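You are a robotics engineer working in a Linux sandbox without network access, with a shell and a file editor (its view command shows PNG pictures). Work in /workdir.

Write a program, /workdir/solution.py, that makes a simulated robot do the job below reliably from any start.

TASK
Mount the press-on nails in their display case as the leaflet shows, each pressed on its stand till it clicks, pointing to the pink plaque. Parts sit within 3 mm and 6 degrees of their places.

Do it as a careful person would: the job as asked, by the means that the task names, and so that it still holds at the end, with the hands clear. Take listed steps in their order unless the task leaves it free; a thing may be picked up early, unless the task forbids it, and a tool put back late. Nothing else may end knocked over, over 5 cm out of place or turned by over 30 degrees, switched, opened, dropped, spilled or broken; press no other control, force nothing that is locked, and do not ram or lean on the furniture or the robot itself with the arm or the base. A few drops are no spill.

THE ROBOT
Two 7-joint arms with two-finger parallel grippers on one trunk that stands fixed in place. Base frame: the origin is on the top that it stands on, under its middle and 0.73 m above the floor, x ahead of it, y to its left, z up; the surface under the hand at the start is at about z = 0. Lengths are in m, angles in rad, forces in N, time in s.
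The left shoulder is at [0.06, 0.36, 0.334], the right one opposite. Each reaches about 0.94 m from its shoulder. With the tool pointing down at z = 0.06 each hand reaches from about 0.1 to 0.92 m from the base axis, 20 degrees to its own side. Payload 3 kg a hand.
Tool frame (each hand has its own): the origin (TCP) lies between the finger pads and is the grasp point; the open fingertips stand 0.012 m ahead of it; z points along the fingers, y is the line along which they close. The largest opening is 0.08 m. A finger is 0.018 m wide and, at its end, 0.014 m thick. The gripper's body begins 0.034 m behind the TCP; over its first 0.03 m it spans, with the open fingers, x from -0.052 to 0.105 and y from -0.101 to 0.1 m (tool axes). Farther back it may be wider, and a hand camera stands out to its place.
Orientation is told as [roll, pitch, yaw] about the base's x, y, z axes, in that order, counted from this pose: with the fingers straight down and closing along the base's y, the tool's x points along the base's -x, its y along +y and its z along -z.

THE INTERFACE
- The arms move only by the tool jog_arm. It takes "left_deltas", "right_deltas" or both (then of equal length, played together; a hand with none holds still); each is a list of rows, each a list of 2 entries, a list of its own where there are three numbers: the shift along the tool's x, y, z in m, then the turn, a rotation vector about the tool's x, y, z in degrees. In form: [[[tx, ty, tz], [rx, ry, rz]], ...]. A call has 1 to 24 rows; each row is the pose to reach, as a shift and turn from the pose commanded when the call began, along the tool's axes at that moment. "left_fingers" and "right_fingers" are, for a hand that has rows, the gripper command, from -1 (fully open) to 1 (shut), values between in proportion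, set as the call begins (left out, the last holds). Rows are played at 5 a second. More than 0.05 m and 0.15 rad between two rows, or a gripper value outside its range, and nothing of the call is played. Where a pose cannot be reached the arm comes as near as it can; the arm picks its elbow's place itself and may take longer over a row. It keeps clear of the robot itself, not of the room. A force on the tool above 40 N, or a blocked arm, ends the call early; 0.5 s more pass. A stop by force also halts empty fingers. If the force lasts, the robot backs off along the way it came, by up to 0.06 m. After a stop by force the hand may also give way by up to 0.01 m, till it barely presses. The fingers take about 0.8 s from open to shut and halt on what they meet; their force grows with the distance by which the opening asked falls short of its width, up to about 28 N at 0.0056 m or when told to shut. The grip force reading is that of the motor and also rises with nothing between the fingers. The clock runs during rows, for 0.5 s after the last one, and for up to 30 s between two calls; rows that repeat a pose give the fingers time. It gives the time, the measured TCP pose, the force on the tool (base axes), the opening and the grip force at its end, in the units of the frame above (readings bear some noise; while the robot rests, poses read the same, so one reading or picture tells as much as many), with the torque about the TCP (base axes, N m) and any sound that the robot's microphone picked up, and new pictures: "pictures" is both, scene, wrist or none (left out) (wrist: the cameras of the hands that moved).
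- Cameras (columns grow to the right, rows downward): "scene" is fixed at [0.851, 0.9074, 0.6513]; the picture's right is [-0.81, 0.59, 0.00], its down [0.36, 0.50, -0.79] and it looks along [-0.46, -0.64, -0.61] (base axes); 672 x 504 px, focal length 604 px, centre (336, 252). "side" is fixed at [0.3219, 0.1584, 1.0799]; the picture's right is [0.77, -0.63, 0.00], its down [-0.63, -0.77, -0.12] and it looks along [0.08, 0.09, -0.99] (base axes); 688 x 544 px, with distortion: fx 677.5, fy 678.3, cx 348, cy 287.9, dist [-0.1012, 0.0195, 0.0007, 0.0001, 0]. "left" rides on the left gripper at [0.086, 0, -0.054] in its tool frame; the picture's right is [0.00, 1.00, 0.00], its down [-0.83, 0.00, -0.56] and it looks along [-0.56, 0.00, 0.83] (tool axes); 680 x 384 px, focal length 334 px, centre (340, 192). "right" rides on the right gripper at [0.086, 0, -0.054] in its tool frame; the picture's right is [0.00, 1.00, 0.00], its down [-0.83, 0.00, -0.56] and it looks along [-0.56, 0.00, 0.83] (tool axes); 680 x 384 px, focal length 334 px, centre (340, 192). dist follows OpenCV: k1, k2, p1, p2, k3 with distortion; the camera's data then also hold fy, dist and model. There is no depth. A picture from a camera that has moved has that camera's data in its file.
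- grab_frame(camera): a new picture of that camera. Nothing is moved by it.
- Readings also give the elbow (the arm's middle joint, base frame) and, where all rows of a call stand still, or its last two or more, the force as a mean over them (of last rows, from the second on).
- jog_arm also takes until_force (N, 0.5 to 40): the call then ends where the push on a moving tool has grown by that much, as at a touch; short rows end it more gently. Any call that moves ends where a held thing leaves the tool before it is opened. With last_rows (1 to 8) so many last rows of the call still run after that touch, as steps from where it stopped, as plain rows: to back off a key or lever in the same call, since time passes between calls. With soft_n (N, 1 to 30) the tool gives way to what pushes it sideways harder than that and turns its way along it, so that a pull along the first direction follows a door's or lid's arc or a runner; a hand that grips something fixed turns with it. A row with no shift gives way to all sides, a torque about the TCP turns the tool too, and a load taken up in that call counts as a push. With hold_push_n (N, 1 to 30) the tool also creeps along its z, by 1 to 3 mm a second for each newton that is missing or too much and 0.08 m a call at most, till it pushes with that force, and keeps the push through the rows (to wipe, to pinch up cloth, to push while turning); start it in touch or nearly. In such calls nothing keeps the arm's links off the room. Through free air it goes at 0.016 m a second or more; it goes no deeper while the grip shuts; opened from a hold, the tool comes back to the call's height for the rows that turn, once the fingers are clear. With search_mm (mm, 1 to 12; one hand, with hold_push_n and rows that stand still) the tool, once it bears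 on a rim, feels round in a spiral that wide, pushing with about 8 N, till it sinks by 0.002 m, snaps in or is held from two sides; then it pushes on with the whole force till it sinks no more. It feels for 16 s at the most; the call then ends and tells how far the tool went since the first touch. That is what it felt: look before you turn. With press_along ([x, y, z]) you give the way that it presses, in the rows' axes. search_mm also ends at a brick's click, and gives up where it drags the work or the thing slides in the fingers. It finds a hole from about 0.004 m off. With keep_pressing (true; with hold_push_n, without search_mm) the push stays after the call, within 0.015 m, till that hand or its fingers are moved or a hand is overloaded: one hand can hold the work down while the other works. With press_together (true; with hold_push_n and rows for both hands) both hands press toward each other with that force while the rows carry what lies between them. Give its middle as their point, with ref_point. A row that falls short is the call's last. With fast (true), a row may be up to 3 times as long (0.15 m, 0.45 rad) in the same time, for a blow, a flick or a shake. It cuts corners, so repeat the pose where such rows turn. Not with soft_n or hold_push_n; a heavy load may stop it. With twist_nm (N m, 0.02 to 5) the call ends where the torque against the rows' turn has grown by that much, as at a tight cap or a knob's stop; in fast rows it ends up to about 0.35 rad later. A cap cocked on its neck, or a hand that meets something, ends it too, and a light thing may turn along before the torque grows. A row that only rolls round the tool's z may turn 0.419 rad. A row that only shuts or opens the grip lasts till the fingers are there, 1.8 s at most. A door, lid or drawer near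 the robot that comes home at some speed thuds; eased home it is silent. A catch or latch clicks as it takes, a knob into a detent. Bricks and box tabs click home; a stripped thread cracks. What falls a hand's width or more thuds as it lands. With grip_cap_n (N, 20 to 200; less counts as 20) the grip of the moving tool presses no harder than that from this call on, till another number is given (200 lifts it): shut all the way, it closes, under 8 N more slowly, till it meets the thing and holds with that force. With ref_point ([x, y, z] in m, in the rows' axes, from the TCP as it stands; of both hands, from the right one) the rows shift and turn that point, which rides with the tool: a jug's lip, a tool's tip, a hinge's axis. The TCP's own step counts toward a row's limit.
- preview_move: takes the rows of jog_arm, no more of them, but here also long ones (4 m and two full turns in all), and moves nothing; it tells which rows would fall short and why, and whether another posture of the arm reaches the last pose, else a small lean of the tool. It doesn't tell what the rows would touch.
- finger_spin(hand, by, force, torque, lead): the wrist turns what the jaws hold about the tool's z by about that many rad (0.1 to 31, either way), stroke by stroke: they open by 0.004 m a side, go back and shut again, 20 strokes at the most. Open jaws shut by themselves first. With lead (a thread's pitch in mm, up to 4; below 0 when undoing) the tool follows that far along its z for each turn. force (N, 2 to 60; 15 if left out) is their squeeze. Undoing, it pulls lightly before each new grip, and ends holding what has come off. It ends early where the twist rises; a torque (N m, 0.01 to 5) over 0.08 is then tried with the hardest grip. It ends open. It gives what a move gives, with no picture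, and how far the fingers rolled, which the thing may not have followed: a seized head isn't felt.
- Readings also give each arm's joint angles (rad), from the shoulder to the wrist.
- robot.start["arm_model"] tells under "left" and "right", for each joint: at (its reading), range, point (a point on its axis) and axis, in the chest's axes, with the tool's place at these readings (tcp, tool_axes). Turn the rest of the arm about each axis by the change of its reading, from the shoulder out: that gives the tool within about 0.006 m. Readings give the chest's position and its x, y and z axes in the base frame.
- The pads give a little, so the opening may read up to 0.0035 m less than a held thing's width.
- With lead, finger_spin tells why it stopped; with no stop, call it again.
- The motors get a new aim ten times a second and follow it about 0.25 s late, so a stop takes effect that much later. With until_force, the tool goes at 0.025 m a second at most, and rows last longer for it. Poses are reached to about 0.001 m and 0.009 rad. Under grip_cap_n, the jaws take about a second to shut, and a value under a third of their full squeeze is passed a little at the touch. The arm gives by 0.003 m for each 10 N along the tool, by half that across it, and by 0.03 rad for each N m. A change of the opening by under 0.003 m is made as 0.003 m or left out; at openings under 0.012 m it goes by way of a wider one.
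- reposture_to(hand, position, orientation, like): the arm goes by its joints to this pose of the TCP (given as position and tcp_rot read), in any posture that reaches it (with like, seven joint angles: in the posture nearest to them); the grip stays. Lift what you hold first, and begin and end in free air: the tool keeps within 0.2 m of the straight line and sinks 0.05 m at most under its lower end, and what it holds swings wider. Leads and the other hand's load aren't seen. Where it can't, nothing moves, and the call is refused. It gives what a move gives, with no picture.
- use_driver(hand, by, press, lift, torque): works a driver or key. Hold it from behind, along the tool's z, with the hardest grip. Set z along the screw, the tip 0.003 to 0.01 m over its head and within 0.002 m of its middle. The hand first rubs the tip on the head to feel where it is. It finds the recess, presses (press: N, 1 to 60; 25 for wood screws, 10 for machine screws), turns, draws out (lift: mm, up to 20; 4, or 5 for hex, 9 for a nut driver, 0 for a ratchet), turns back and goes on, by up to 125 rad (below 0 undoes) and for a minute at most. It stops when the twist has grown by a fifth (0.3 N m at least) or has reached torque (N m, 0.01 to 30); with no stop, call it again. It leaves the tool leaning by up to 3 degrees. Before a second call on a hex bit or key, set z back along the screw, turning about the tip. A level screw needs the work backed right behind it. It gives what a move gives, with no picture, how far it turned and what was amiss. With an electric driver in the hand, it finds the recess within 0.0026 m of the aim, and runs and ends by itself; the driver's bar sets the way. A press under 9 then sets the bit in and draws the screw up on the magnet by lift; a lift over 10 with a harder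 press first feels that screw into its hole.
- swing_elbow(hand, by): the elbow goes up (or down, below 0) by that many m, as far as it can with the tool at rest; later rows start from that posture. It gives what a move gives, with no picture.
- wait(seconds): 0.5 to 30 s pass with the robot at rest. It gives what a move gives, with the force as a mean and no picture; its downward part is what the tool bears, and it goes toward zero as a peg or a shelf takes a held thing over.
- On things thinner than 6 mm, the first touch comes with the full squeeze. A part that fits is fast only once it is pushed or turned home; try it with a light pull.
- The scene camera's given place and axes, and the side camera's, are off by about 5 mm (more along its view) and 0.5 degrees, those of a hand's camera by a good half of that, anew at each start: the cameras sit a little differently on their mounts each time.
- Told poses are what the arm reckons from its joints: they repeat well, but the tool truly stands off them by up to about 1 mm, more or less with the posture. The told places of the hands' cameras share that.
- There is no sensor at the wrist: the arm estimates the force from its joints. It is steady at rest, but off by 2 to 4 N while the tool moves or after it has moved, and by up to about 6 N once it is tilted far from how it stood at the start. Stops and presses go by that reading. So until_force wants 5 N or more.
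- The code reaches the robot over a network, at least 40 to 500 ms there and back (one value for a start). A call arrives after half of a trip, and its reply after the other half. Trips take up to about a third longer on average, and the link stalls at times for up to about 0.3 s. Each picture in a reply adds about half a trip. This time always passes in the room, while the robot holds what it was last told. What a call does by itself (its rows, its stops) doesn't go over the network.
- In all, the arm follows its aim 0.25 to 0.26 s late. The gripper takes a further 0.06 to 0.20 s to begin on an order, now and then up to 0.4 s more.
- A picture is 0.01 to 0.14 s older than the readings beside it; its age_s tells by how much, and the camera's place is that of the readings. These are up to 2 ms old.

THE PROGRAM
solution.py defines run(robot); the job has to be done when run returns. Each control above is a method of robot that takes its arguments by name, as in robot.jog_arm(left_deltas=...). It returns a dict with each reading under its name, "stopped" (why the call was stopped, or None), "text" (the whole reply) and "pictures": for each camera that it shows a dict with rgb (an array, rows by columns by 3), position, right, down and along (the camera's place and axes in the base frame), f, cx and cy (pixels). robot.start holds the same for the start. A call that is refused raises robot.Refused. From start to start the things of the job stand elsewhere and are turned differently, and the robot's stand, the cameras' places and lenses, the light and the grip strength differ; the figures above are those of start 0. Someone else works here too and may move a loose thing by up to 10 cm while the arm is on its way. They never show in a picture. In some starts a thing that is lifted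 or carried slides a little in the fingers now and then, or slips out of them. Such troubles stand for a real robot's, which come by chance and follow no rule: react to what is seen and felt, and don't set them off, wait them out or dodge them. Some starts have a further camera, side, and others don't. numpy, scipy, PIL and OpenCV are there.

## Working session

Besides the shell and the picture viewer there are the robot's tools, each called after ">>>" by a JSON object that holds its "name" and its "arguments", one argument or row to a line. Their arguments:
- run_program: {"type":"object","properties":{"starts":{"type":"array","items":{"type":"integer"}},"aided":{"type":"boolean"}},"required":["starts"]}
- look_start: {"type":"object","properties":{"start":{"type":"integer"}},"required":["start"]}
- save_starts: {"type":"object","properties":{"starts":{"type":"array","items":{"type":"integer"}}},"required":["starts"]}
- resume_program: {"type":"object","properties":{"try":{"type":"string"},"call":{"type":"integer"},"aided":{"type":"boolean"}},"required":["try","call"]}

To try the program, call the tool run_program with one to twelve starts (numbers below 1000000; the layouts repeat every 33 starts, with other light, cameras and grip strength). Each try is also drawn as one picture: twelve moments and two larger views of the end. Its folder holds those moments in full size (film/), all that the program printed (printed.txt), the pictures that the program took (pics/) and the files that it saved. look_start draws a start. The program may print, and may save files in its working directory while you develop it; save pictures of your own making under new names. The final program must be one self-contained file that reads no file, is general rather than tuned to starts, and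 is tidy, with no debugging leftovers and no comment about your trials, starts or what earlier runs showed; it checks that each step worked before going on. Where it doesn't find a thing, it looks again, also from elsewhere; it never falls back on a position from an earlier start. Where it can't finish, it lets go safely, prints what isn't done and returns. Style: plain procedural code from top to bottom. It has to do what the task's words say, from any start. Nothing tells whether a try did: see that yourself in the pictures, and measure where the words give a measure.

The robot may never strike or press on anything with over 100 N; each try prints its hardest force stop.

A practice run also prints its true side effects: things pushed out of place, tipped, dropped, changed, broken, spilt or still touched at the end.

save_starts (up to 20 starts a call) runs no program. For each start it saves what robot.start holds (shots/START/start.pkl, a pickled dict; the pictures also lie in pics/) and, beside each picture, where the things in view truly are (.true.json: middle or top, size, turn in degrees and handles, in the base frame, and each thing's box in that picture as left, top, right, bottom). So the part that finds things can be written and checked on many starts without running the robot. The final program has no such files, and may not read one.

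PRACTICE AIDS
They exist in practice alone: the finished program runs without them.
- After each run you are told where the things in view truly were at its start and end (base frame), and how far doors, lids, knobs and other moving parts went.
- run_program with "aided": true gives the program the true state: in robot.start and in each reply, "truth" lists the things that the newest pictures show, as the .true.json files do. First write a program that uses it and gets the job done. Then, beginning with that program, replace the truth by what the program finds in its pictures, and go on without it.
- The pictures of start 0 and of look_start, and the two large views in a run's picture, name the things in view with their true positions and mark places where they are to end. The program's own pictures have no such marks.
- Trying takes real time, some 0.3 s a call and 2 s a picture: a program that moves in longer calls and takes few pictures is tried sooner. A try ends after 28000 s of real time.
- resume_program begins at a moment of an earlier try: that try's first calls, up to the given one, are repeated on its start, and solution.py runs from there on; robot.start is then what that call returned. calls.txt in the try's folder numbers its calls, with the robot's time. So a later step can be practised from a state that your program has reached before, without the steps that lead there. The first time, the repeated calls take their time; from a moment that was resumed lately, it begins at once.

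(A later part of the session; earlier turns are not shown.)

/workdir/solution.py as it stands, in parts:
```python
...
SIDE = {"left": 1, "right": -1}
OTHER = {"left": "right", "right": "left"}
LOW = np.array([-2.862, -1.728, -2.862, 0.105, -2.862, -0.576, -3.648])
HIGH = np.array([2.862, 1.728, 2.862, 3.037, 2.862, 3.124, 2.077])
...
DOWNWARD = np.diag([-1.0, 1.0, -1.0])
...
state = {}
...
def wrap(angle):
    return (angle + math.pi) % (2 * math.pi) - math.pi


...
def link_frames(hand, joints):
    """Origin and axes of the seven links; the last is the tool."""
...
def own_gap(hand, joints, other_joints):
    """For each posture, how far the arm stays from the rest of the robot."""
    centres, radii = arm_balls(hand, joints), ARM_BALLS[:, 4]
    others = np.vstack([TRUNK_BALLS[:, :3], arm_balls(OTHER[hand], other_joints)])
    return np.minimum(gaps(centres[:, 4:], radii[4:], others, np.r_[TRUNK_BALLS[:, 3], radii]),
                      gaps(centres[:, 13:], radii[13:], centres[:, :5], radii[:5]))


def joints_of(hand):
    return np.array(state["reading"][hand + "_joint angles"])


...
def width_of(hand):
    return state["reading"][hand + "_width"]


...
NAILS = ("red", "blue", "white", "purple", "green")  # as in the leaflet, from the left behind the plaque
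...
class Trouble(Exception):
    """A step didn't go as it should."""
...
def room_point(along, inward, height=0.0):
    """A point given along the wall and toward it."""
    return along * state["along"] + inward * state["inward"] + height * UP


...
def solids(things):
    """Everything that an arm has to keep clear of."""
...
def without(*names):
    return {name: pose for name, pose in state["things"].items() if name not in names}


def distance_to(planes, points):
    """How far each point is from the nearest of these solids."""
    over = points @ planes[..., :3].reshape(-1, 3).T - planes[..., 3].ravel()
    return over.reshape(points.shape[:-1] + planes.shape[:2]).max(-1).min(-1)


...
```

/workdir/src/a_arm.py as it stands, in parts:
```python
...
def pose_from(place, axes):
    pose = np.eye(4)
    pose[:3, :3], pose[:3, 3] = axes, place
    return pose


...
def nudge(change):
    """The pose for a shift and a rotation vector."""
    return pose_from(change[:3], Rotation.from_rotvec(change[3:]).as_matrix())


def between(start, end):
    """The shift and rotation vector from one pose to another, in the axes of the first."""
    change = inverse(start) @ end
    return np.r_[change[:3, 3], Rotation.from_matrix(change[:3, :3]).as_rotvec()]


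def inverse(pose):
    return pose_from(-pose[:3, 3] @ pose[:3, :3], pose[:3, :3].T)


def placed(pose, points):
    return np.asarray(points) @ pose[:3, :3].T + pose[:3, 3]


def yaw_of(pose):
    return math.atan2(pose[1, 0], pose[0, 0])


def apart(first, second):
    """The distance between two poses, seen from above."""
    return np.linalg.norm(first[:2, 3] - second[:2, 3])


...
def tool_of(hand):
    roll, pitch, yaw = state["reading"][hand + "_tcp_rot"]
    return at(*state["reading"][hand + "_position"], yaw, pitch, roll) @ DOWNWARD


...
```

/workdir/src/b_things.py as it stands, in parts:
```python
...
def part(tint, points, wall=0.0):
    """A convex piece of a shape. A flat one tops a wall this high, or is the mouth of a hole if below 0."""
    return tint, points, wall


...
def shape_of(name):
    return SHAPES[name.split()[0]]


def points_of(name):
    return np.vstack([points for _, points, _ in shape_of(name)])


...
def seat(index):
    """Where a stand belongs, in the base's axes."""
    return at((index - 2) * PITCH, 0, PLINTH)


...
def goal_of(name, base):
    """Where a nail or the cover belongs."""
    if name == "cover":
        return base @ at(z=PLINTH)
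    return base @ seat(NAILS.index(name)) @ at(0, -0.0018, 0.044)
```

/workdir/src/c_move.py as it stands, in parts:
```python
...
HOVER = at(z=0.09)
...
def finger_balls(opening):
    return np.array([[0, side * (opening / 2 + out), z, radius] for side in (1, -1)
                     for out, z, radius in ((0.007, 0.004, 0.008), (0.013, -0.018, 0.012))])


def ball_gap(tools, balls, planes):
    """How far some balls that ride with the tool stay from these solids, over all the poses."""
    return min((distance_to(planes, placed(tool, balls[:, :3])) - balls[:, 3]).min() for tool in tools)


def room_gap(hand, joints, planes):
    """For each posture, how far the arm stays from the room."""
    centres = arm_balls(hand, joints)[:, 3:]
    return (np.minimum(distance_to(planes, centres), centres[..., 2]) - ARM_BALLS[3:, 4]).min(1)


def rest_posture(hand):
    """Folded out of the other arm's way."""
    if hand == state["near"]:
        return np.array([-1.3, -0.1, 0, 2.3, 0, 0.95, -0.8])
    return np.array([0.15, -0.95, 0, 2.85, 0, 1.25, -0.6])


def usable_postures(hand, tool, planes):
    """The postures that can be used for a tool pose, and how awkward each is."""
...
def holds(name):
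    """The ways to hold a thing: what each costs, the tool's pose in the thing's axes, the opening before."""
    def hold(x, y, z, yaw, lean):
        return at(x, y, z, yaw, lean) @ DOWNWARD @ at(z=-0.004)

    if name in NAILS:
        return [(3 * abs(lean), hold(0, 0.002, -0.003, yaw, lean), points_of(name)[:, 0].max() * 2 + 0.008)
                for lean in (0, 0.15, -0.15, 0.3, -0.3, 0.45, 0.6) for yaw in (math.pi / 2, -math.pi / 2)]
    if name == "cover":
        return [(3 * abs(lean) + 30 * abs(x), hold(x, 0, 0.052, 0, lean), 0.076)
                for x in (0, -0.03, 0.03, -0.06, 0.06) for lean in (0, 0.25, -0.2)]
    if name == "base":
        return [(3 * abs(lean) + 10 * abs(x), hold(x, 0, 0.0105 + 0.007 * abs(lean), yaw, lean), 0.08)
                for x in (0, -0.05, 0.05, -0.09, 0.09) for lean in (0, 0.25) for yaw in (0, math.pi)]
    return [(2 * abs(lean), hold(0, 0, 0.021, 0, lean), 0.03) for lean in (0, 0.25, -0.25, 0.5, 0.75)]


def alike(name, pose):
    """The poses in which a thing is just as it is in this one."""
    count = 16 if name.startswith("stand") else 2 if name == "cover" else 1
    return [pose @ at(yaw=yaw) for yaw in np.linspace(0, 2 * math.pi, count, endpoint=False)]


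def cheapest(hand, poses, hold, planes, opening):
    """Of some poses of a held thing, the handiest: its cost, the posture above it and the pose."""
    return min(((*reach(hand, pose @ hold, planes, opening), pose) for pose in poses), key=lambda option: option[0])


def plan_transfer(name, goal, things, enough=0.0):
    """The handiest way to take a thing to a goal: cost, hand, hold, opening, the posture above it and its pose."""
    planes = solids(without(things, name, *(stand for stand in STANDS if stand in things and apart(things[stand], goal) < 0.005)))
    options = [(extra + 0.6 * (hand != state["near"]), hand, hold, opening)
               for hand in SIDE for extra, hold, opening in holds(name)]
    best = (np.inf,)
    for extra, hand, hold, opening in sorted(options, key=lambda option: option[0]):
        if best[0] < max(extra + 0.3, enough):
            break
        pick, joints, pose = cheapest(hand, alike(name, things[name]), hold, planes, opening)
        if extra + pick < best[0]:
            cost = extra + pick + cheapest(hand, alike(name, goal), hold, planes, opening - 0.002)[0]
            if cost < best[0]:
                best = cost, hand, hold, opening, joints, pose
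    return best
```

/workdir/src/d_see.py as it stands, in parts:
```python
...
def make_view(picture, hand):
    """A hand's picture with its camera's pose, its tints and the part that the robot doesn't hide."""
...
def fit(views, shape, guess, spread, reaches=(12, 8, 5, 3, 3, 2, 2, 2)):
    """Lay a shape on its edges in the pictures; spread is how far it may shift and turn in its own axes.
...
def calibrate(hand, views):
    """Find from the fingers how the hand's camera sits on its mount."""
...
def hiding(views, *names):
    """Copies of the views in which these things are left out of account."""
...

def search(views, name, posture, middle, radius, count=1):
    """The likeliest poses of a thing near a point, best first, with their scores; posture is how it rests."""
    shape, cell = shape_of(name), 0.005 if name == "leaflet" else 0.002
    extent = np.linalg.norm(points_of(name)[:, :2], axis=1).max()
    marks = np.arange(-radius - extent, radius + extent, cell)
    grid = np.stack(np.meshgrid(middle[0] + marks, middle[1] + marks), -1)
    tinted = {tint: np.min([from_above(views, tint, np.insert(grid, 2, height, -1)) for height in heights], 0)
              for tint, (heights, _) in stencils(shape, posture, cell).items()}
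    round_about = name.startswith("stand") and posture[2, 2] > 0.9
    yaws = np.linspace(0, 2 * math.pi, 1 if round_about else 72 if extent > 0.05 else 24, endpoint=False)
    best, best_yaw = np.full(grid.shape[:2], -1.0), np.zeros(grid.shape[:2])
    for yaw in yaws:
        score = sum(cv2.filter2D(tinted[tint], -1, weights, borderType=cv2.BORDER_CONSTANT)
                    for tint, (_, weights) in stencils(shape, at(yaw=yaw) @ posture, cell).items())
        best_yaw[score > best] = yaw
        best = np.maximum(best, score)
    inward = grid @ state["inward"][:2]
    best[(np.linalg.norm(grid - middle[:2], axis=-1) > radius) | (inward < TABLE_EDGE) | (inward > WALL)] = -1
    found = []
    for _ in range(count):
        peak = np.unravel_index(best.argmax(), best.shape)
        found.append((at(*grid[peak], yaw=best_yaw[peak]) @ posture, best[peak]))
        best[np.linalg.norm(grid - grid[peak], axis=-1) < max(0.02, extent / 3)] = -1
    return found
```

```bash
cd /workdir; git mv 2>/dev/null; mv src/c_move.py src/c_plan.py; mv src/d_see.py src/e_see.py
cat > src/d_move.py <<'E'


# ---------------------------------------------------------------- moving

def act(control, **arguments):
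    """Call a control and keep track of the readings and of what is in the hand."""
    reply = getattr(state["robot"], control)(**arguments)
    state["reading"].update(reply)
    held = state["held"]
    if held:
        state["things"][held["name"]] = tool_of(held["hand"]) @ inverse(held["hold"])
        if "left the tool" in (reply.get("stopped") or "") or width_of(held["hand"]) < 0.002:
            state["held"] = None
            state["aim"][held["hand"]] = tool_of(held["hand"])
            forget(held["name"])
            raise Trouble(f"the {held['name']} slipped out of the fingers")
    return reply


def forget(name):
    """A thing is no longer where it was."""
    state["last seen"][name] = state["things"].pop(name)
    state["placed"].pop(name, None)


def carried_balls(hand):
    """Balls that fill the fingers and what they hold, in the tool's axes."""
    balls, held = finger_balls(width_of(hand)), state["held"]
    if not held or held["hand"] != hand:
        return balls
    low, high = points_of(held["name"]).min(0), points_of(held["name"]).max(0)
    middles = (low + high) / 2 + np.outer(np.linspace(-0.4, 0.4, 5), (high[0] - low[0], 0, 0))
    return np.vstack([balls, np.insert(placed(inverse(held["hold"]), middles), 3, math.hypot(*(high - low)[1:]) / 2, 1)])


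def route(hand, goal):
    """Postures that lead to the goal clear of everything, by straight joint moves."""
    start, rng, held = joints_of(hand), state["rng"], state["held"]
    planes, carried = solids(without(state["things"], held and held["name"])), carried_balls(hand)

    def spare(joints):
        tips, axes = link_frames(hand, joints)[6]
        load = distance_to(planes, tips[:, None] + carried[:, :3] @ axes.swapaxes(1, 2)) - carried[:, 3]
        room = np.minimum(room_gap(hand, joints, planes), load.min(1))
        return np.minimum(own_gap(hand, joints, joints_of(OTHER[hand])) - 0.04, room - 0.025)

    ends = np.array([start, goal])
    tight = np.minimum(spare(ends), 0) - 0.002
    edge = min(TABLE_EDGE + 0.08, *link_frames(hand, ends)[6][0] @ state["inward"]) - 0.01 if held else -9

    def is_clear(a, b):
        joints = np.linspace(a, b, int(np.abs(b - a).max() / 0.04) + 2)
        needed = np.minimum((tight + 0.04 * np.abs(joints[:, None] - ends).max(-1)).min(1), 0)
        tips = link_frames(hand, joints)[6][0]
        astray = np.linalg.norm(tips - np.linspace(tips[0], tips[-1], len(tips)), axis=1).max()
        return (astray < 0.17 and tips[:, 2].min() > tips[[0, -1], 2].min() - 0.035
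                and (tips @ state["inward"]).min() > edge and (spare(joints) >= needed).all())

    if is_clear(start, goal):
        return [goal]
    for spread in (0.15, 0.3, 0.6, 1.0):
        via = start + rng.uniform(-0.2, 1.2, (1500, 1)).clip(0, 1) * (goal - start) + rng.normal(0, spread, (1500, 7))
        via[::2, [2, 4]] *= 0.3
        via[::2, 5] = math.pi - via[::2, 1] - via[::2, 3]
        via = via[((via > LOW + 0.05) & (via < HIGH - 0.05)).all(1)]
        nodes = np.vstack([ends, via[spare(via) > 0.005][:90]])
        tips, axes = link_frames(hand, nodes)[6]
        cost = np.linalg.norm(nodes[:, None] - nodes, axis=-1) + 2 + axes[:, 2, 2] + 3 * tips[:, 2]
        checked = set()
        for _ in range(400):
            before = dijkstra(cost, indices=0, return_predecessors=True)[1]
            if before[1] < 0:
                break
            chain = [1]
            while chain[0]:
                chain.insert(0, before[chain[0]])
            for a, b in zip(chain, chain[1:]):
                if (a, b) not in checked and not is_clear(nodes[a], nodes[b]):
                    cost[a, b] = cost[b, a] = 0
                    break
                checked.add((a, b))
            else:
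                return list(nodes[chain[1:]])
    raise Trouble(f"there is no clear way for the {hand} arm")


def travel(hand, goal):
    """Take the arm through free air into a posture, once the other arm is folded away."""
    other = OTHER[hand]
    if np.abs(joints_of(other) - rest_posture(other)).max() > 0.3:
        follow_route(other, rest_posture(other))
    follow_route(hand, goal)


def follow_route(hand, goal):
    for _ in range(3):
        try:
            for joints in route(hand, goal):
                tool = pose_from(*link_frames(hand, joints)[6])
                reply = act("reposture_to", hand=hand, position=tool[:3, 3].tolist(), like=joints.tolist(),
                            orientation=Rotation.from_matrix((tool @ DOWNWARD)[:3, :3]).as_euler("xyz").tolist())
                state["aim"][hand] = tool_of(hand) if reply["stopped"] else tool
                if reply["stopped"]:
                    raise Trouble(f"the {hand} arm was stopped on its way: {reply['stopped']}")
            return
        except state["robot"].Refused:
            continue
    raise Trouble(f"the {hand} arm refuses a posture")


def jog(hand, *poses, step=0.02, opening=None, **options):
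    """Lead the tool straight through some poses and let it come to rest, or stop where the options say."""
    aim = state["aim"][hand]
    rows = []
    for start, end in zip((aim,) + poses, poses):
        change = between(start, end)
        count = int(max(np.linalg.norm(change[:3]) / step, np.linalg.norm(change[3:]) / 0.1)) + 1
        rows += [between(aim, start @ nudge(change * (row + 1) / count)) for row in range(count)]
    rows = [[row[:3].tolist(), np.degrees(row[3:]).tolist()] for row in rows + rows[-1:]]
    if opening is not None:
        options[hand + "_fingers"] = float(np.clip(1 - opening / 0.04, -1, 1))
    reply = act("jog_arm", **{hand + "_deltas": rows}, **options)
    followed = not reply["stopped"] and "hold_push_n" not in options and miss(hand, poses[-1]) < 0.004
    state["aim"][hand] = poses[-1] if followed else tool_of(hand)
    return reply


def miss(hand, pose):
    """How far the tool is from a pose; a turn counts as the shift of a point 0.05 m away."""
    return np.linalg.norm(between(tool_of(hand), pose) * (1, 1, 1, 0.05, 0.05, 0.05))


def move(hand, *poses, **options):
    """Jog through free air, and make sure of getting there."""
    reply = jog(hand, *poses, **options)
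    if miss(hand, poses[-1]) > 0.004:
        raise Trouble(f"the {hand} hand fell short: {reply['stopped'] or 'out of reach'}")


def set_fingers(hand, opening):
    jog(hand, state["aim"][hand], opening=opening)


def rise(hand, height):
    """Go straight up till the tool is at least this high."""
    if tool_of(hand)[2, 3] < height - 0.005:
        jog(hand, at(z=height - state["aim"][hand][2, 3]) @ state["aim"][hand])


def home_in(hand, pose, tolerance):
    """The joints stick, so go up and come down again till the fingers' middle is close enough to a pose's."""
    for _ in range(6):
        off = between(tool_of(hand), pose)
        if abs(off[1]) < tolerance and np.linalg.norm(off[:3]) < 0.001:
            return
        aim = state["aim"][hand] @ nudge(0.8 * off)
        move(hand, at(z=0.006) @ aim, aim, step=0.003)
E
cat > src/f_find.py <<'E'


# ---------------------------------------------------------------- finding things

def look(hand):
    return make_view(act("grab_frame", camera=hand)["pictures"][hand], hand)


def go_to_view(hand, target, distance, leans=(0.59, 0.4, 0.2), yaws=np.arange(0, 6.2, math.pi / 6)):
    """Take the handiest posture in which the hand's camera looks at a point."""
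    planes, options = solids(state["things"]), []
    for yaw in yaws:
        for rank, lean in enumerate(leans):
            tool = at(*target, yaw, lean) @ DOWNWARD
            tool = tool @ at(*-placed(CAMERA, (0, 0, distance)))
            if ball_gap([tool], finger_balls(0.08), planes) > 0.02:
                options += [(cost + 0.4 * rank + 0.15 * np.linalg.norm(joints - joints_of(hand)), joints)
                            for joints, cost in zip(*usable_postures(hand, tool, planes))]
    if not options:
        raise Trouble("there is no posture to look from")
    travel(hand, min(options, key=lambda option: option[0])[1])


def learn_camera(hand):
    """Look at the fingers at several openings, over the table."""
    for along in (0.65, 0.4, 0.15):
        if hand in state["calibrated"]:
            return
        go_to_view(hand, room_point(along * (1 if hand == state["near"] else 0.6), 0.05), 0.44)
        views = []
        for opening in (0.012, 0.03, 0.08):
            set_fingers(hand, opening)
            views.append(look(hand))
        state["mount"][hand] = CAMERA
        if calibrate(hand, views) > 0.4:
            state["calibrated"].add(hand)


def looks_of(name):
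    """A thing's shape as it is now: the base's includes its stands and nails."""
    if name != "base":
        return shape_of(name)
    filled = [place[0, 3] for place in state["placed"].values()]
    shape = [piece for piece in shape_of(name) if piece[2] >= 0 or not np.isclose(piece[1][:, 0].mean(), filled, atol=0.01).any()]
    return shape + [part(tint, placed(place, points)) for other, place in state["placed"].items()
                    for tint, points, _ in shape_of(other)]


def note(name, pose):
    """Take down where a thing is; what is set in the base goes with it."""
    state["things"][name] = pose
    if name == "base":
        state["things"].update({other: pose @ place for other, place in state["placed"].items()})


def rests_of(name):
    """The ways in which a thing may rest."""
    return [at(z=ON_RIB)] if name in NAILS else [at()]


def play_of(name, pose, shift):
    """How far a resting thing may be from where it is thought to be, as shifts and turns in its own axes."""
    if name in STANDS:
        return [shift, shift, 0.0005, 0, 0, 0]
    if name in NAILS:
        return [shift, shift, 0.0005, 0.005, 0.005, 30 * shift]
    return [shift, shift, 0.0005, 0.002, 0.002, 5 * shift]


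def least_agreement(name):
    return {"leaflet": 0.22, "cover": 0.1}.get(name, 0.25)


def find(name, views, middle, radius):
    """Look for a thing near a point, leaving the known things aside; tells whether it is there."""
    hidden = ["leaflet"] + {"cover": ["base"]}.get(name, [])
    if name in STANDS:
        hidden += ["rack", *STANDS]
    views = hiding(views, *hidden)
    reaches = (60, 40, 40, 25, 25, 12, 8, 5, 3) if name == "leaflet" else (12, 8, 5, 3, 3)
    best = -1, None
    for rest in rests_of(name):
        for guess, score in search(views, looks_of(name), rest, middle, radius):
            for flip in (0, math.pi) if name in ("leaflet", "base", *NAILS) else (0,):
                pose, agreement = fit(views, looks_of(name), guess @ at(yaw=flip),
                                      play_of(name, guess, 0.03 if name == "leaflet" else 0.006), reaches)
                log("find", name, "score %.2f agreement %.2f" % (score, agreement), error=(name, pose))
                if score > 0.18 and agreement > best[0]:
                    best = agreement, pose
    if best[1] is not None:
        note(name, best[1])
    return best[1] is not None


def survey():
    """Look over the whole table for the things whose places aren't known."""
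    hand, things, views = state["near"], state["things"], []
    learn_camera(hand)
    for along, inward in ((0.68, -0.07), (0.68, 0.18), (0.4, 0.18), (0.12, 0.18), (0.12, -0.07), (0.4, -0.07)):
        go_to_view(hand, room_point(along, inward), 0.44)
        views.append(look(hand))
    if "leaflet" not in things:
        facing = math.atan2(state["inward"][1], state["inward"][0])
        go_to_view(hand, room_point(0.45, 0.42, 0.1), 0.5, (0, -0.2, 0.2), facing + np.array([0, -0.3, 0.3]))
        views.append(look(hand))
        find("leaflet", views, room_point(0.45, 0.45), 0.25)
    for name in ("base", "rack", "cover", *STANDS):
        if name not in things:
            find(name, views, room_point(0.42, 0.08), 0.52)
    for name in NAILS:
        if name not in things and "rack" in things:
            find(name, views, things["rack"][:3, 3], 0.09)


def confirm(name, views, shift=0.004):
    """Fit a thing anew to close views; raises Trouble if it isn't there."""
    held = state["held"]
    views = hiding(views, held["name"]) if held else views
    guess = state["things"][name]
    pose, agreement = max((fit(views, looks_of(name), guess @ at(yaw=flip), play_of(name, guess, shift),
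                               (20, 12, 8, 5, 3, 3, 2, 2, 2)) for flip in ((0, math.pi) if name in NAILS else (0,))),
                          key=lambda result: result[1])
    log("confirm", name, "agreement %.2f" % agreement, "moved", between(guess, pose), error=(name, pose))
    if agreement < least_agreement(name):
        forget(name)
        raise Trouble(f"the {name} isn't where it was")
    note(name, pose)
    return pose


def check_hold(view):
    """See how the held thing sits between the fingers."""
    held = state["held"]
    name, guess = held["name"], state["things"][held["name"]]
    play = ([0.001, 0.0003, 0.0003, 0.03, 0.03, 0] if name in STANDS else
            [0.0003, 0.002, 0.0003, 0.03, 0.2, 0.05] if name in NAILS else [0.002, 0.0003, 0.0003, 0.002, 0.01, 0.002])
    pose, agreement = fit([view], shape_of(name), guess, play, (8, 5, 3, 3, 2, 2, 2))
    log("in hand", name, "agreement %.2f" % agreement, "moved", between(guess, pose), error=(name, pose))
    held["hold"] = inverse(pose) @ view["tool"]
    state["things"][name] = pose
E
cat > src/g_job.py <<'E'


# ---------------------------------------------------------------- handling things

def pick(name, goal):
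    """Take a thing up in a way that suits its goal."""
    things = state["things"]
    for _ in range(4):
        cost, *plan = plan_transfer(name, goal, things)
        if not plan:
            raise Trouble(f"the {name} is out of reach")
        hand, hold, opening, joints, things[name] = plan
        log("plan", name, hand, "cost %.1f" % cost, "lean %.2f" % math.acos(-hold[2, 2]))
        planned = things[name] @ hold
        learn_camera(hand)
        travel(hand, joints)
        set_fingers(hand, opening)
        views = [look(hand)]
        tool = confirm(name, views) @ hold
        if np.linalg.norm(between(planned, tool) * (1, 1, 1, 0.05, 0.05, 0.05)) < 0.015:
            break
    else:
        raise Trouble(f"the {name} doesn't keep its place")
    move(hand, at(z=0.06) @ tool, at(z=0.02 if name in NAILS else 0.035) @ tool)
    views.append(look(hand))
    pose = confirm(name, views, 0.002)
    move(hand, at(z=0.015) @ pose @ hold, pose @ hold, step=0.005, until_force=12)
    if name in NAILS:
        home_in(hand, pose @ hold, 0.00025)
    log("before grip", between(tool_of(hand), pose @ hold))
    set_fingers(hand, 0)
    log("after grip", between(tool_of(hand), pose @ hold), width_of(hand))
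    actual = inverse(pose) @ tool_of(hand)
    state["held"] = {"hand": hand, "name": name, "opening": opening, "hold": actual @ at(y=inverse(actual)[1, 3])}
    aim = state["aim"][hand]
    move(hand, at(z=0.012) @ aim, step=0.004)
    move(hand, HOVER @ aim)
    check_hold(look(hand))
    return hand


def carry(goal):
    """Bring the held thing above a goal; gives the pose in which it is to be set down."""
    held = state["held"]
    hand, name = held["hand"], held["name"]
    cost, joints, pose = cheapest(hand, alike(name, goal), held["hold"], obstacles(name, goal, state["things"]),
                                  held["opening"] - 0.002)
    log("carry cost %.1f" % cost)
    if joints is None:
        raise Trouble(f"the place for the {name} is out of reach")
    travel(hand, joints)
    return pose


def let_go():
    held, state["held"] = state["held"], None
    hand = held["hand"]
    set_fingers(hand, min(width_of(hand) + 0.008, 0.08))
    move(hand, at(z=0.02) @ state["aim"][hand], step=0.005)
    move(hand, at(z=0.07) @ state["aim"][hand])


def mount(name, place):
    """Set a thing in its place, given in the base's axes."""
    things = state["things"]
    hand = pick(name, things["base"] @ place)
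    place = inverse(things["base"]) @ carry(things["base"] @ place)
    held = state["held"]
    views = [look(hand)]
    check_hold(views[0])
    tool = confirm("base", views) @ place @ held["hold"]
    if name != "cover":
        move(hand, at(z=0.06) @ tool, at(z=0.025) @ tool)
        views.append(look(hand))
        check_hold(views[1])
        tool = confirm("base", views, 0.002) @ place @ held["hold"]
    move(hand, at(z=0.07 if name == "cover" else 0.012) @ tool)
    home_in(hand, at(z=0.07 if name == "cover" else 0.012) @ tool, 0.0005)
    down = (-tool[2, :3]).tolist()
    if name in NAILS:
        aim = state["aim"][hand]
        for depth in np.arange(0.012, 0.024, 0.0015):
            reply = jog(hand, at(z=-depth) @ aim, step=0.003)
            log("press", depth, between(tool_of(hand), tool), reply[hand + "_wrist_force"], reply.get("heard"))
            if "snap" in str(reply.get("heard")):
                break
    else:
        if name == "cover":
            move(hand, at(z=-0.055) @ state["aim"][hand], step=0.01, until_force=8)
        jog(hand, at(z=-0.018) @ state["aim"][hand], step=0.003, until_force=7)
        log("lowered", between(tool_of(hand), tool))
        if tool_of(hand)[2, 3] > tool[2, 3] + 0.003:
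            jog(hand, state["aim"][hand], state["aim"][hand], hold_push_n=8, search_mm=4, press_along=down)
            log("searched", between(tool_of(hand), tool))
    let_go()
    state["placed"][name] = place
    note("base", things["base"])
    view = look(hand)
    pose, agreement = fit([view], shape_of(name), things[name], play_of(name, None, 0.002))
    log("mounted", name, "agreement %.2f" % agreement, between(things[name], pose), error=(name, things[name]))


def begin(robot):
    """The hands start over the work, so the wall is on the side away from them."""
    side = 1 if robot.start["left_position"][1] + robot.start["right_position"][1] > 0 else -1
    state.update({"robot": robot, "reading": dict(robot.start), "near": "left" if side > 0 else "right",
                  "along": np.array([1, side, 0]) / math.sqrt(2), "inward": np.array([1, -side, 0]) / math.sqrt(2),
                  "things": {}, "last seen": {}, "placed": {}, "held": None, "calibrated": set(),
                  "mount": {hand: CAMERA for hand in SIDE}, "rng": np.random.default_rng(0),
                  "table tint": {hand: np.float32([0.22, 0.03, 4.8]) for hand in SIDE}})
    state["aim"] = {hand: tool_of(hand) for hand in SIDE}


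def run(robot):
    begin(robot)
    things = state["things"]
    for hand in SIDE:
        rise(hand, 0.34)
    survey()
    for index in range(5):
        loose = [name for name in STANDS if name not in state["placed"]]
        name = min(loose, key=lambda name: plan_transfer(name, things["base"] @ seat(index), things)[0])
        mount(name, seat(index))
    for name in (*NAILS, "cover"):
        mount(name, goal_of(name, at()))
E
python3 - <<'E'
p='src/c_plan.py'; s=open(p).read()
s=s.replace('''    planes = solids(without(things, name, *(stand for stand in STANDS if stand in things and apart(things[stand], goal) < 0.005)))
''','''    planes = obstacles(name, goal, things)
''')
s=s.replace('''def plan_transfer(''','''def obstacles(name, goal, things):
    """The solids for a hand that takes a thing to a goal: neither the thing nor the stand that it goes on."""
    return solids({other: pose for other, pose in things.items()
                   if other != name and (other not in STANDS or apart(pose, goal) > 0.005)})


def plan_transfer(''')
s=s.replace("for lean in (0, 0.25, -0.25, 0.5, 0.75)]","for lean in (0, 0.25, -0.25, 0.5, -0.45, 0.75)]")
open(p,'w').write(s)
p='src/e_see.py'; s=open(p).read()
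s=s.replace('''def search(views, name, posture, middle, radius, count=1):
    """The likeliest poses of a thing near a point, best first, with their scores; posture is how it rests."""
    shape, cell = shape_of(name), 0.005 if name == "leaflet" else 0.002
    extent = np.linalg.norm(points_of(name)[:, :2], axis=1).max()
''','''def search(views, shape, posture, middle, radius, count=1):
    """The likeliest poses of a shape near a point, best first, with their scores; posture is how it rests."""
    extent = max(np.linalg.norm(placed(posture, points)[:, :2], axis=1).max() for _, points, _ in shape)
    cell = 0.005 if extent > 0.2 else 0.002
''')
s=s.replace('''    round_about = name.startswith("stand") and posture[2, 2] > 0.9
    yaws = np.linspace(0, 2 * math.pi, 1 if round_about else 72 if extent > 0.05 else 24, endpoint=False)
''','''    yaws = np.linspace(0, 2 * math.pi, 1 if extent < 0.012 else 24 if extent < 0.05 else 72, endpoint=False)
''')
open(p,'w').write(s)
E
cat > dev/dbg.py <<'E'


# ---- development only
import pickle, time, traceback
TRUE={'nail display base':'base','clear cover':'cover','leaflet':'leaflet','nail drying block':'rack'}
def short(t): return TRUE.get(t['name']) or (t['name'].split()[0] if 'tip' in t['name'] else 'stand' if t['name']=='nail stand' else t['name'])
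class Logged:
    def __init__(s,r): s.r=r; s.start=r.start; s.Refused=r.Refused; s.n=0; s.pic=0; s.f=open('log.txt','w'); s.truth=r.start.get('truth') or []; s.views=[]
    def __getattr__(s,name):
        def f(**kw):
            s.n+=1
            a={k:((len(v),np.round(v[-1],4).tolist()) if k.endswith('deltas') else np.round(v,3).tolist() if isinstance(v,(list,float)) else v) for k,v in kw.items() if k not in('hand','orientation')}
            try: r=getattr(s.r,name)(**kw)
            except s.Refused as e:
                print(s.n,name,a,'REFUSED',e,file=s.f,flush=True); raise
            h='left' if 'left' in str(kw) else 'right'
            extra=[l for l in r['text'].split('\n') if not l.startswith(('left_','left e','left j','right_','right e','right j','chest','time','stops so'))]
            if name=='grab_frame':
                s.pic+=1; print(s.n,'picture',s.pic,h,file=s.f,flush=True)
                if 'truth' in r: s.truth=r['truth']+[t for t in s.truth if t['name'] not in [u['name'] for u in r['truth']]]
                s.views.append(dict(n=s.n,hand=h,reading={k:v for k,v in state['reading'].items() if k not in('pictures','text','truth')},truth=r.get('truth'),**{k:pickle.loads(pickle.dumps(state[k])) for k in ('things','placed','held','mount','near','table tint')}))
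                pickle.dump(s.views,open('views.pkl','wb'))
            else: print(s.n,name,h[0],a,'->',r.get('time'),r.get(h+'_position'),r.get(h+'_tcp_rot'),'F',r.get(h+'_wrist_force'),'w',r.get(h+'_width'),r.get(h+'_joint angles'),[e[:200] for e in extra],file=s.f,flush=True)
            return r
        return f
def fmt(a): return '[%.1f %.1f %.1f mm %.1f %.1f %.1f deg]'%(*a[:3]*1000,*np.degrees(a[3:])) if isinstance(a,np.ndarray) and a.shape==(6,) else np.round(a,4) if isinstance(a,(float,np.ndarray)) else a
def log(*a,error=None):
    a=[fmt(x) for x in a]
    if error and getattr(state['robot'],'truth',None):
        name,pose=error; pts=placed(pose,points_of(name)); c=pose[:3,3] if name in NAILS else placed(pose,(points_of(name).min(0)+points_of(name).max(0))/2)
        ts=[t for t in state['robot'].truth if short(t)==name.split()[0]]
        if ts:
            t=min(ts,key=lambda t:np.linalg.norm(c-t['centre'])); d=1000*(c-t['centre'])
            a.append('| err %.1f %.1f %.1f yaw %.0f tilt %.0f true tilt %s'%(*d,0 if name in STANDS else math.degrees(wrap(yaw_of(pose)-math.radians(t['yaw']))),math.degrees(math.acos(min(pose[2,2],1))),t.get('tilt')))
    print('#',*a,file=state['robot'].f,flush=True)
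_run=run
def run(robot):
    t=time.time(); c=time.process_time(); r=Logged(robot)
    try: _run(r)
    except Exception: print(traceback.format_exc()[-700:]); print(traceback.format_exc(),file=r.f,flush=True)
    print('calls',r.n,'pics',r.pic,'real %.0f cpu %.0f'%(time.time()-t,time.process_time()-c))
E
cat > dev/build.py <<'E'
# no arguments: the final program (log lines removed); "dbg ...": with logging
import sys,glob,re
text=''.join(open(p).read() for p in sorted(glob.glob('/workdir/src/*.py')))
if 'dbg' not in sys.argv: text=''.join(l for l in text.splitlines(True) if not re.match(r'\s*log\(',l))
open('/workdir/solution.py','w').write(text+''.join(open('/workdir/dev/%s.py'%a).read() for a in sys.argv[1:]))
E
python3 dev/build.py dbg; python3 -c "import solution"
```

```text
(no output)
```

>>> {"name": "run_program", "arguments": {
  "starts": [10],
  "aided": true
}}

```text
start 10: the program ran to its end; ended at 177 s after 110 calls; force stops 0; side effects: none; picture: runs/024_start10/film.png
truly, at the start (base frame, m): nail display base middle [0.335, 0.227, 0.011], turned -142.0 degrees; nail stand middle [0.38, 0.43, 0.023], turned -101.0 degrees; nail stand middle [0.422, 0.347, 0.023], turned 30.0 degrees; nail stand middle [0.538, 0.453, 0.023], turned 38.0 degrees; nail stand middle [0.589, 0.326, 0.023], turned -153.0 degrees; nail stand middle [0.484, 0.084, 0.023], turned -94.0 degrees; clear cover middle [0.63, 0.277, 0.034], turned -132.0 degrees; red nail tip middle [0.301, -0.035, 0.03], turned -120.0 degrees; blue nail tip middle [0.192, -0.043, 0.03], turned -120.0 degrees; white nail tip middle [0.236, 0.024, 0.03], turned 60.0 degrees; purple nail tip middle [0.282, -0.075, 0.03], turned 60.0 degrees; green nail tip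 middle [0.212, -0.009, 0.031], turned -120.0 degrees; leaflet middle [0.591, -0.036, 0.133], turned -144.0 degrees
truly, at the end (base frame, m): nail display base middle [0.335, 0.228, 0.011], turned -142.0 degrees; nail stand middle [0.278, 0.256, 0.026], turned 178.0 degrees; nail stand middle [0.394, 0.275, 0.037], turned 112.0 degrees; nail stand middle [0.335, 0.228, 0.037], turned -151.0 degrees; nail stand middle [0.589, 0.326, 0.023], turned -153.0 degrees; nail stand middle [0.365, 0.252, 0.037], turned 165.0 degrees; clear cover middle [0.63, 0.277, 0.034], turned -132.0 degrees; red nail tip middle [0.301, -0.035, 0.03], turned -120.0 degrees; blue nail tip middle [0.192, -0.043, 0.03], turned -120.0 degrees; white nail tip middle [0.236, 0.024, 0.03], turned 60.0 degrees; purple nail tip middle [0.282, -0.075, 0.03], turned 60.0 degrees; green nail tip middle [0.212, -0.009, 0.031], turned -120.0 degrees; nail drying block middle [0.257, -0.035, 0.016], turned -120.0 degrees; nail polish bottle middle [0.265, -0.47, 0.037], turned -149.0 degrees; leaflet middle [0.591, -0.036, 0.133], turned -144.0 degrees; nail polish bottle middle [0.209, -0.576, 0.037], turned -128.0 degrees
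rry(things["base"] @ place)
                                      ~~~~~^^^^^^^^^^^^^^^^^^^^^^^^
  File "solution.py", line 1000, in carry
    travel(hand, joints)
    ~~~~~~^^^^^^^^^^^^^^
  File "solution.py", line 513, in travel
    follow_route(hand, goal)
    ~~~~~~~~~~~~^^^^^^^^^^^^
  File "solution.py", line 521, in follow_route
    reply = act("reposture_to", hand=hand, position=tool[:3, 3].tolist(), like=joints.tolist(),
                orientation=Rotation.from_matrix((tool @ DOWNWARD)[:3, :3]).as_euler("xyz").tolist())
  File "solution.py", line 437, in act
    raise Trouble(f"the {held['name']} slipped out of the fingers")
<run_path>.Trouble: the stand 4 slipped out of the fingers

calls 110 pics 34 real 201 cpu 28
```

```bash
cd /workdir; grep '^#' runs/024_start10/log.txt | cut -c1-200; tail -32 runs/024_start10/log.txt | grep -v '^#' | head -12 | cut -c1-420; cat runs/024_start10/printed.txt | head -5
```

```text
# find leaflet score 0.41 agreement 0.10 | err 15.2 12.1 -0.5 yaw 161 tilt 0 true tilt 0
# find leaflet score 0.41 agreement 0.32 | err -2.2 2.9 -0.5 yaw -0 tilt 0 true tilt 0
# find base score 0.63 agreement 0.57 | err -1.6 -0.9 6.7 yaw -1 tilt 0 true tilt 0
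# find base score 0.63 agreement 0.48 | err -1.3 -1.3 6.6 yaw 178 tilt 0 true tilt 0
# find rack score 0.67 agreement 0.65 | err -0.8 1.6 -6.6 yaw 179 tilt 0 true tilt 0
# find cover score 0.58 agreement 0.37 | err -4.0 -0.0 -0.1 yaw -179 tilt 0 true tilt 0
# find stand 0 score 0.33 agreement 0.36 | err -1.9 0.6 0.0 yaw 0 tilt 0 true tilt 0
# find stand 1 score 0.32 agreement 0.39 | err -0.6 0.2 0.0 yaw 0 tilt 0 true tilt 0
# find stand 2 score 0.30 agreement 0.45 | err -0.0 1.6 -0.0 yaw 0 tilt 0 true tilt 0
# find stand 3 score 0.30 agreement 0.38 | err -0.9 -1.5 0.0 yaw 0 tilt 0 true tilt 0
# find stand 4 score 0.26 agreement 0.33 | err -1.0 3.4 -0.0 yaw 0 tilt 0 true tilt 0
# find red score 0.53 agreement 0.75 | err -1.3 0.1 0.1 yaw 5 tilt 0 true tilt 0
# find red score 0.53 agreement 0.66 | err 0.7 -0.8 0.1 yaw -172 tilt 0 true tilt 0
# find blue score 0.50 agreement 0.68 | err -1.0 0.0 -0.0 yaw -0 tilt 0 true tilt 0
# find blue score 0.50 agreement 0.64 | err 1.1 -0.7 0.0 yaw -177 tilt 0 true tilt 0
# find white score 0.47 agreement 0.54 | err -1.5 0.6 0.2 yaw 2 tilt 0 true tilt 0
# find white score 0.47 agreement 0.57 | err -3.2 0.8 0.2 yaw -179 tilt 0 true tilt 0
# find purple score 0.52 agreement 0.71 | err -1.3 0.8 0.1 yaw 3 tilt 0 true tilt 0
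# find purple score 0.52 agreement 0.52 | err -7.2 3.8 0.1 yaw -177 tilt 0 true tilt 0
# find green score 0.66 agreement 0.63 | err -0.6 1.3 -0.9 yaw 2 tilt 0 true tilt 0
# find green score 0.66 agreement 0.63 | err 0.7 0.3 -0.8 yaw -178 tilt 0 true tilt 0
# plan stand 0 left cost 0.7 lean 0.25
# confirm stand 0 agreement 0.54 moved [1.0 1.1 -0.0 mm 0.0 0.0 0.0 deg] | err -0.5 0.2 -0.0 yaw 0 tilt 0 true tilt 0
# confirm stand 0 agreement 0.51 moved [0.8 -0.3 -0.1 mm 0.0 0.0 0.0 deg] | err -0.4 -0.7 -0.1 yaw 0 tilt 0 true tilt 0
# before grip [-0.0 -0.1 -0.1 mm -0.1 0.0 0.1 deg]
# after grip [-0.0 -0.1 -0.1 mm -0.1 0.0 0.1 deg] 0.011
# in hand stand 0 agreement 0.50 moved [0.1 -0.0 0.0 mm -0.0 0.1 0.0 deg] | err 0.4 -1.2 -0.2 yaw 0 tilt 0 true tilt 0
# carry cost 0.2
# in hand stand 0 agreement 0.48 moved [0.0 0.0 -0.0 mm 0.0 0.1 0.0 deg] | err 0.8 0.4 -0.3 yaw 0 tilt 0 true tilt 0
# confirm base agreement 0.68 moved [-1.3 -0.8 -0.3 mm 0.0 -0.0 0.8 deg] | err -1.1 0.5 6.4 yaw -1 tilt 0 true tilt 0
# in hand stand 0 agreement 0.30 moved [-0.3 0.0 -0.0 mm -0.1 -0.2 -0.0 deg] | err -0.3 -0.9 0.1 yaw 0 tilt 0 true tilt 0
# confirm base agreement 0.70 moved [0.1 0.2 -0.3 mm -0.0 -0.0 0.1 deg] | err -1.0 0.2 6.1 yaw -1 tilt 0 true tilt 0
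# lowered [0.6 0.1 0.2 mm 0.1 0.2 -0.2 deg]
# mounted stand 0 agreement 0.35 [2.0 -0.5 0.0 mm -0.0 0.0 0.0 deg] | err -0.7 -0.6 -0.4 yaw 0 tilt 0 true tilt 0
# plan stand 2 right cost 0.9 lean 0.00
# confirm stand 2 agreement 0.65 moved [2.3 -0.6 -0.0 mm 0.0 -0.0 0.0 deg] | err 1.1 -0.4 -0.0 yaw 0 tilt 0 true tilt 0
# confirm stand 2 agreement 0.62 moved [0.2 -0.1 -0.0 mm 0.0 -0.0 0.0 deg] | err 1.2 -0.6 -0.1 yaw 0 tilt 0 true tilt 0
# before grip [0.3 0.1 0.1 mm 0.0 -0.1 -0.2 deg]
# after grip [0.3 0.1 0.2 mm 0.0 -0.1 -0.2 deg] 0.0108
# in hand stand 2 agreement 0.46 moved [-2.7 -0.0 -0.2 mm -0.1 -1.0 0.0 deg] | err -1.4 1.7 3.4 yaw 0 tilt 1 true tilt 0
# carry cost 0.1
# in hand stand 2 agreement 0.34 moved [-0.0 -0.0 -0.0 mm 0.2 -0.1 0.0 deg] | err 2.1 1.5 3.7 yaw 0 tilt 0 true tilt 1
# confirm base agreement 0.69 moved [-0.4 0.9 -0.0 mm 0.0 0.0 0.1 deg] | err -0.2 -0.3 6.1 yaw -0 tilt 0 true tilt 0
# in hand stand 2 agreement 0.37 moved [-0.1 -0.1 -0.0 mm -0.1 -0.2 0.0 deg] | err 3.0 1.0 4.5 yaw 0 tilt 0 true tilt 1
# confirm base agreement 0.55 moved [0.0 0.1 -0.1 mm 0.0 0.0 0.0 deg] | err -0.1 -0.4 6.0 yaw -0 tilt 0 true tilt 0
# lowered [-0.8 0.2 11.3 mm -0.2 0.2 0.2 deg]
# searched [-3.6 0.8 4.5 mm 0.2 -0.5 -0.1 deg]
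# mounted stand 2 agreement 0.47 [1.5 -0.3 0.0 mm 0.0 -0.0 -0.0 deg] | err -0.0 -1.2 -0.5 yaw 0 tilt 0 true tilt 0
# plan stand 1 left cost 1.5 lean 0.50
# confirm stand 1 agreement 0.51 moved [-1.0 -0.3 -0.0 mm -0.0 -0.0 -0.0 deg] | err -0.4 -0.8 -0.0 yaw 0 tilt 0 true tilt 0
# confirm stand 1 agreement 0.62 moved [-0.3 -0.0 -0.2 mm 0.0 -0.0 0.0 deg] | err -0.4 -1.1 -0.2 yaw 0 tilt 0 true tilt 0
# before grip [-0.1 0.2 -0.1 mm -0.1 -0.1 0.2 deg]
# after grip [-0.1 0.2 0.4 mm -0.1 0.1 0.3 deg] 0.011
# in hand stand 1 agreement 0.21 moved [-0.1 0.0 -0.0 mm 0.1 0.4 0.0 deg] | err -0.5 -0.3 -0.6 yaw 0 tilt 1 true tilt 0
# carry cost 0.4
# in hand stand 1 agreement 0.26 moved [0.0 0.0 -0.0 mm 0.1 0.0 -0.0 deg] | err -0.1 -0.9 0.0 yaw 0 tilt 0 true tilt 0
# confirm base agreement 0.65 moved [-0.5 -1.0 0.2 mm -0.0 0.0 -0.2 deg] | err -0.4 0.8 6.2 yaw -1 tilt 0 true tilt 0
# in hand stand 1 agreement 0.22 moved [-0.4 -0.0 0.0 mm -0.0 0.5 0.0 deg] | err -0.2 -1.1 -0.4 yaw 0 tilt 0 true tilt 0
# confirm base agreement 0.60 moved [0.3 0.1 -0.3 mm -0.0 0.0 0.0 deg] | err -0.5 0.5 6.0 yaw -1 tilt 0 true tilt 0
# lowered [-2.3 -0.3 5.6 mm 0.2 0.1 0.1 deg]
# searched [-0.6 0.1 -0.1 mm -0.0 -0.4 0.2 deg]
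# mounted stand 1 agreement 0.51 [-0.6 0.1 0.0 mm -0.0 -0.0 -0.0 deg] | err -0.5 -1.5 -0.5 yaw 0 tilt 0 true tilt 0
# plan stand 4 left cost 1.5 lean 0.50
# confirm stand 4 agreement 0.52 moved [1.6 -3.1 -0.0 mm -0.0 -0.0 -0.0 deg] | err -0.7 -0.0 -0.0 yaw 0 tilt 0 true tilt 0
# confirm stand 4 agreement 0.50 moved [0.4 -0.3 -0.1 mm 0.0 -0.0 -0.0 deg] | err -0.5 -0.5 -0.2 yaw 0 tilt 0 true tilt 0
# before grip [-0.1 0.1 -0.1 mm 0.1 -0.1 -0.1 deg]
# after grip [-0.2 0.1 0.4 mm 0.1 -0.1 -0.2 deg] 0.011
# in hand stand 4 agreement 0.21 moved [0.4 0.0 0.0 mm 0.1 0.6 -0.0 deg] | err -0.0 -0.3 -0.6 yaw 0 tilt 1 true tilt 0
# carry cost 0.5
106 jog_arm l {'left_deltas': (2, [[0.0, 0.0, 0.0], [0.0, 0.0, 0.0]]), 'left_fingers': 1.0} -> 171.8 [0.3812, 0.4287, 0.0248] [0.0, 0.501, -0.396] F [-0.6, -2.0, 0.8] w 0.011 [-0.244, 0.33, 0.096, 2.602, -0.443, 0.702, -0.131] []
107 jog_arm l {'left_deltas': (4, [[0.0058, 0.0, -0.0105], [0.0, 0.0, 0.0]])} -> 173.2 [0.381, 0.429, 0.0364] [0.0, 0.501, -0.395] F [0.9, 0.1, 1.2] w 0.011 [-0.248, 0.293, 0.105, 2.611, -0.424, 0.728, -0.147] []
108 jog_arm l {'left_deltas': (5, [[0.0374, 0.0, -0.0685], [0.0, 0.0, 0.0]])} -> 174.8 [0.3812, 0.4282, 0.1144] [0.0, 0.503, -0.394] F [-1.5, -0.4, 0.1] w 0.011 [-0.25, 0.042, 0.14, 2.648, -0.304, 0.923, -0.262] []
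109 picture 34 left
110 reposture_to l {'position': [0.304, 0.203, 0.128], 'like': [0.659, -0.167, 0.085, 2.867, -0.542, 0.813, -0.518]} -> 177.1 [0.3426, 0.2552, 0.1269] [0.005, 0.492, -1.347] F [2.3, 0.1, -0.3] w 0.0 [0.368, -0.112, 0.143, 2.805, -0.471, 0.845, -0.452] ['stopped (left hand): the held thing left the tool; the commanded pose is now the measured one']
Traceback (most recent call last):
  File "solution.py", line 1113, in run
    try: _run(r)
         ~~~~^^^
  File "solution.py", line 1072, in run
    mount(name, seat(index))
    ~~~~~^^^^^^^^^^^^^^^^^^^
rry(things["base"] @ place)
                                      ~~~~~^^^^^^^^^^^^^^^^^^^^^^^^
  File "solution.py", line 1000, in carry
    travel(hand, joints)
    ~~~~~~^^^^^^^^^^^^^^
```

View /workdir/runs/024_start10/film.png

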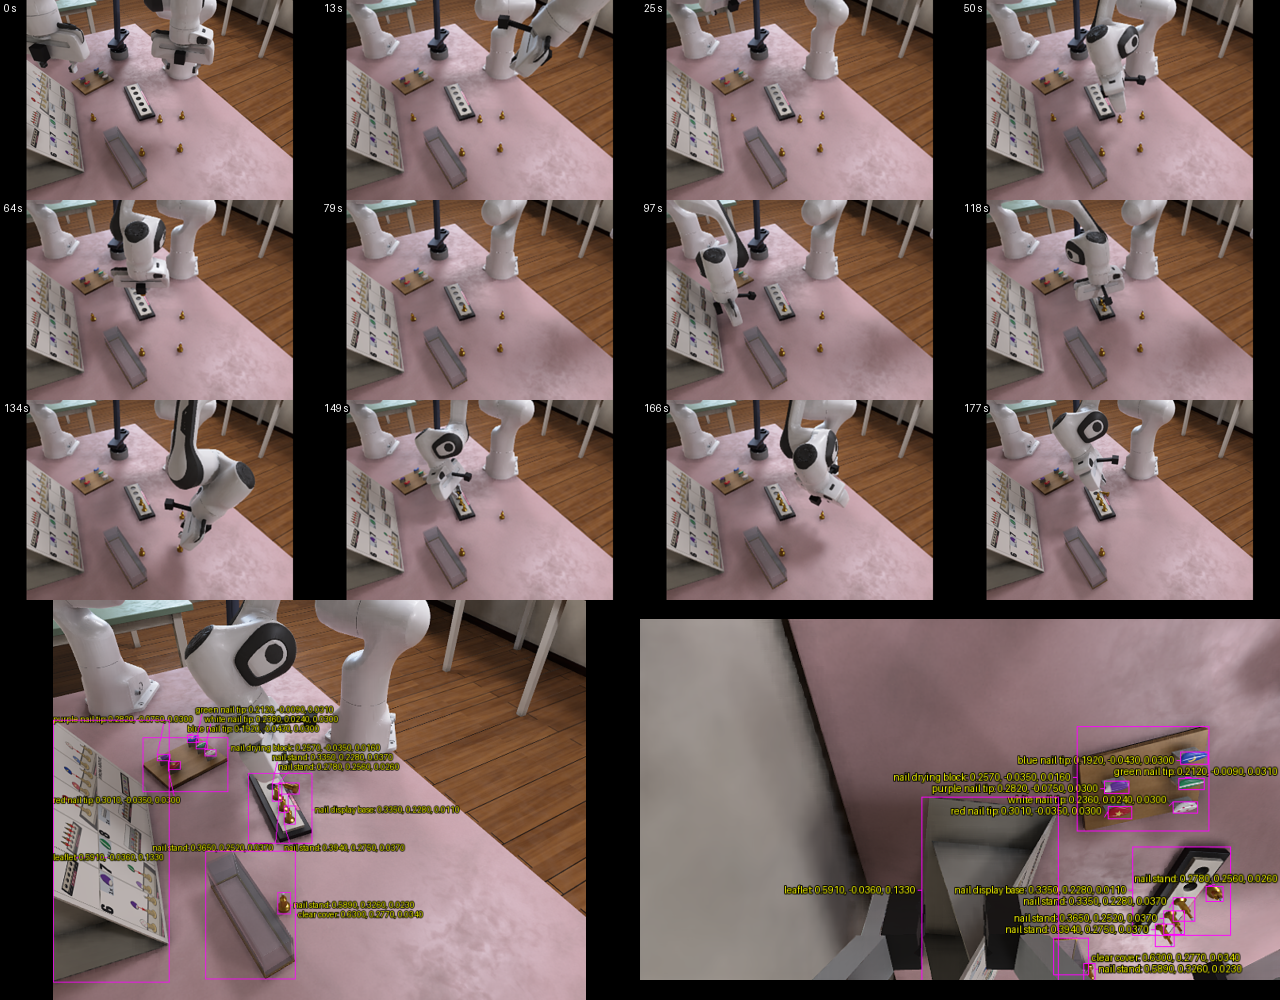

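```bash
cd /workdir
cat > dev/exp_skip.py <<'E'
_mount=mount
def mount(name,place):
    try: _mount(name,place); log('DONE',name)
    except Trouble as e:
        log('TROUBLE',name,e); print(name[:7],str(e)[:40],end='; ')
        state['held']=None; state['things'].pop(name,None)
        for h in SIDE:
            if tool_of(h)[2,3]<.2:
                if width_of(h)<.06: set_fingers(h,width_of(h)+.01)
                rise(h,.2); look(h)
def _run(robot):
    begin(robot); things=state['things']
    for hand in SIDE: rise(hand,.34)
    survey(); filled=[]
    for index in range(5):
        loose=[n for n in STANDS if n not in state['placed'] and n in things]
        if not loose: break
        name=min(loose,key=lambda n:plan_transfer(n,things['base']@seat(index),things)[0])
        mount(name,seat(index))
        if name in state['placed']: filled.append(NAILS[index])
    for name in (*filled,'cover'):
        if name in things: mount(name,goal_of(name,at()))
E
python3 dev/build.py dbg exp_skip
```

```text
(no output)
```

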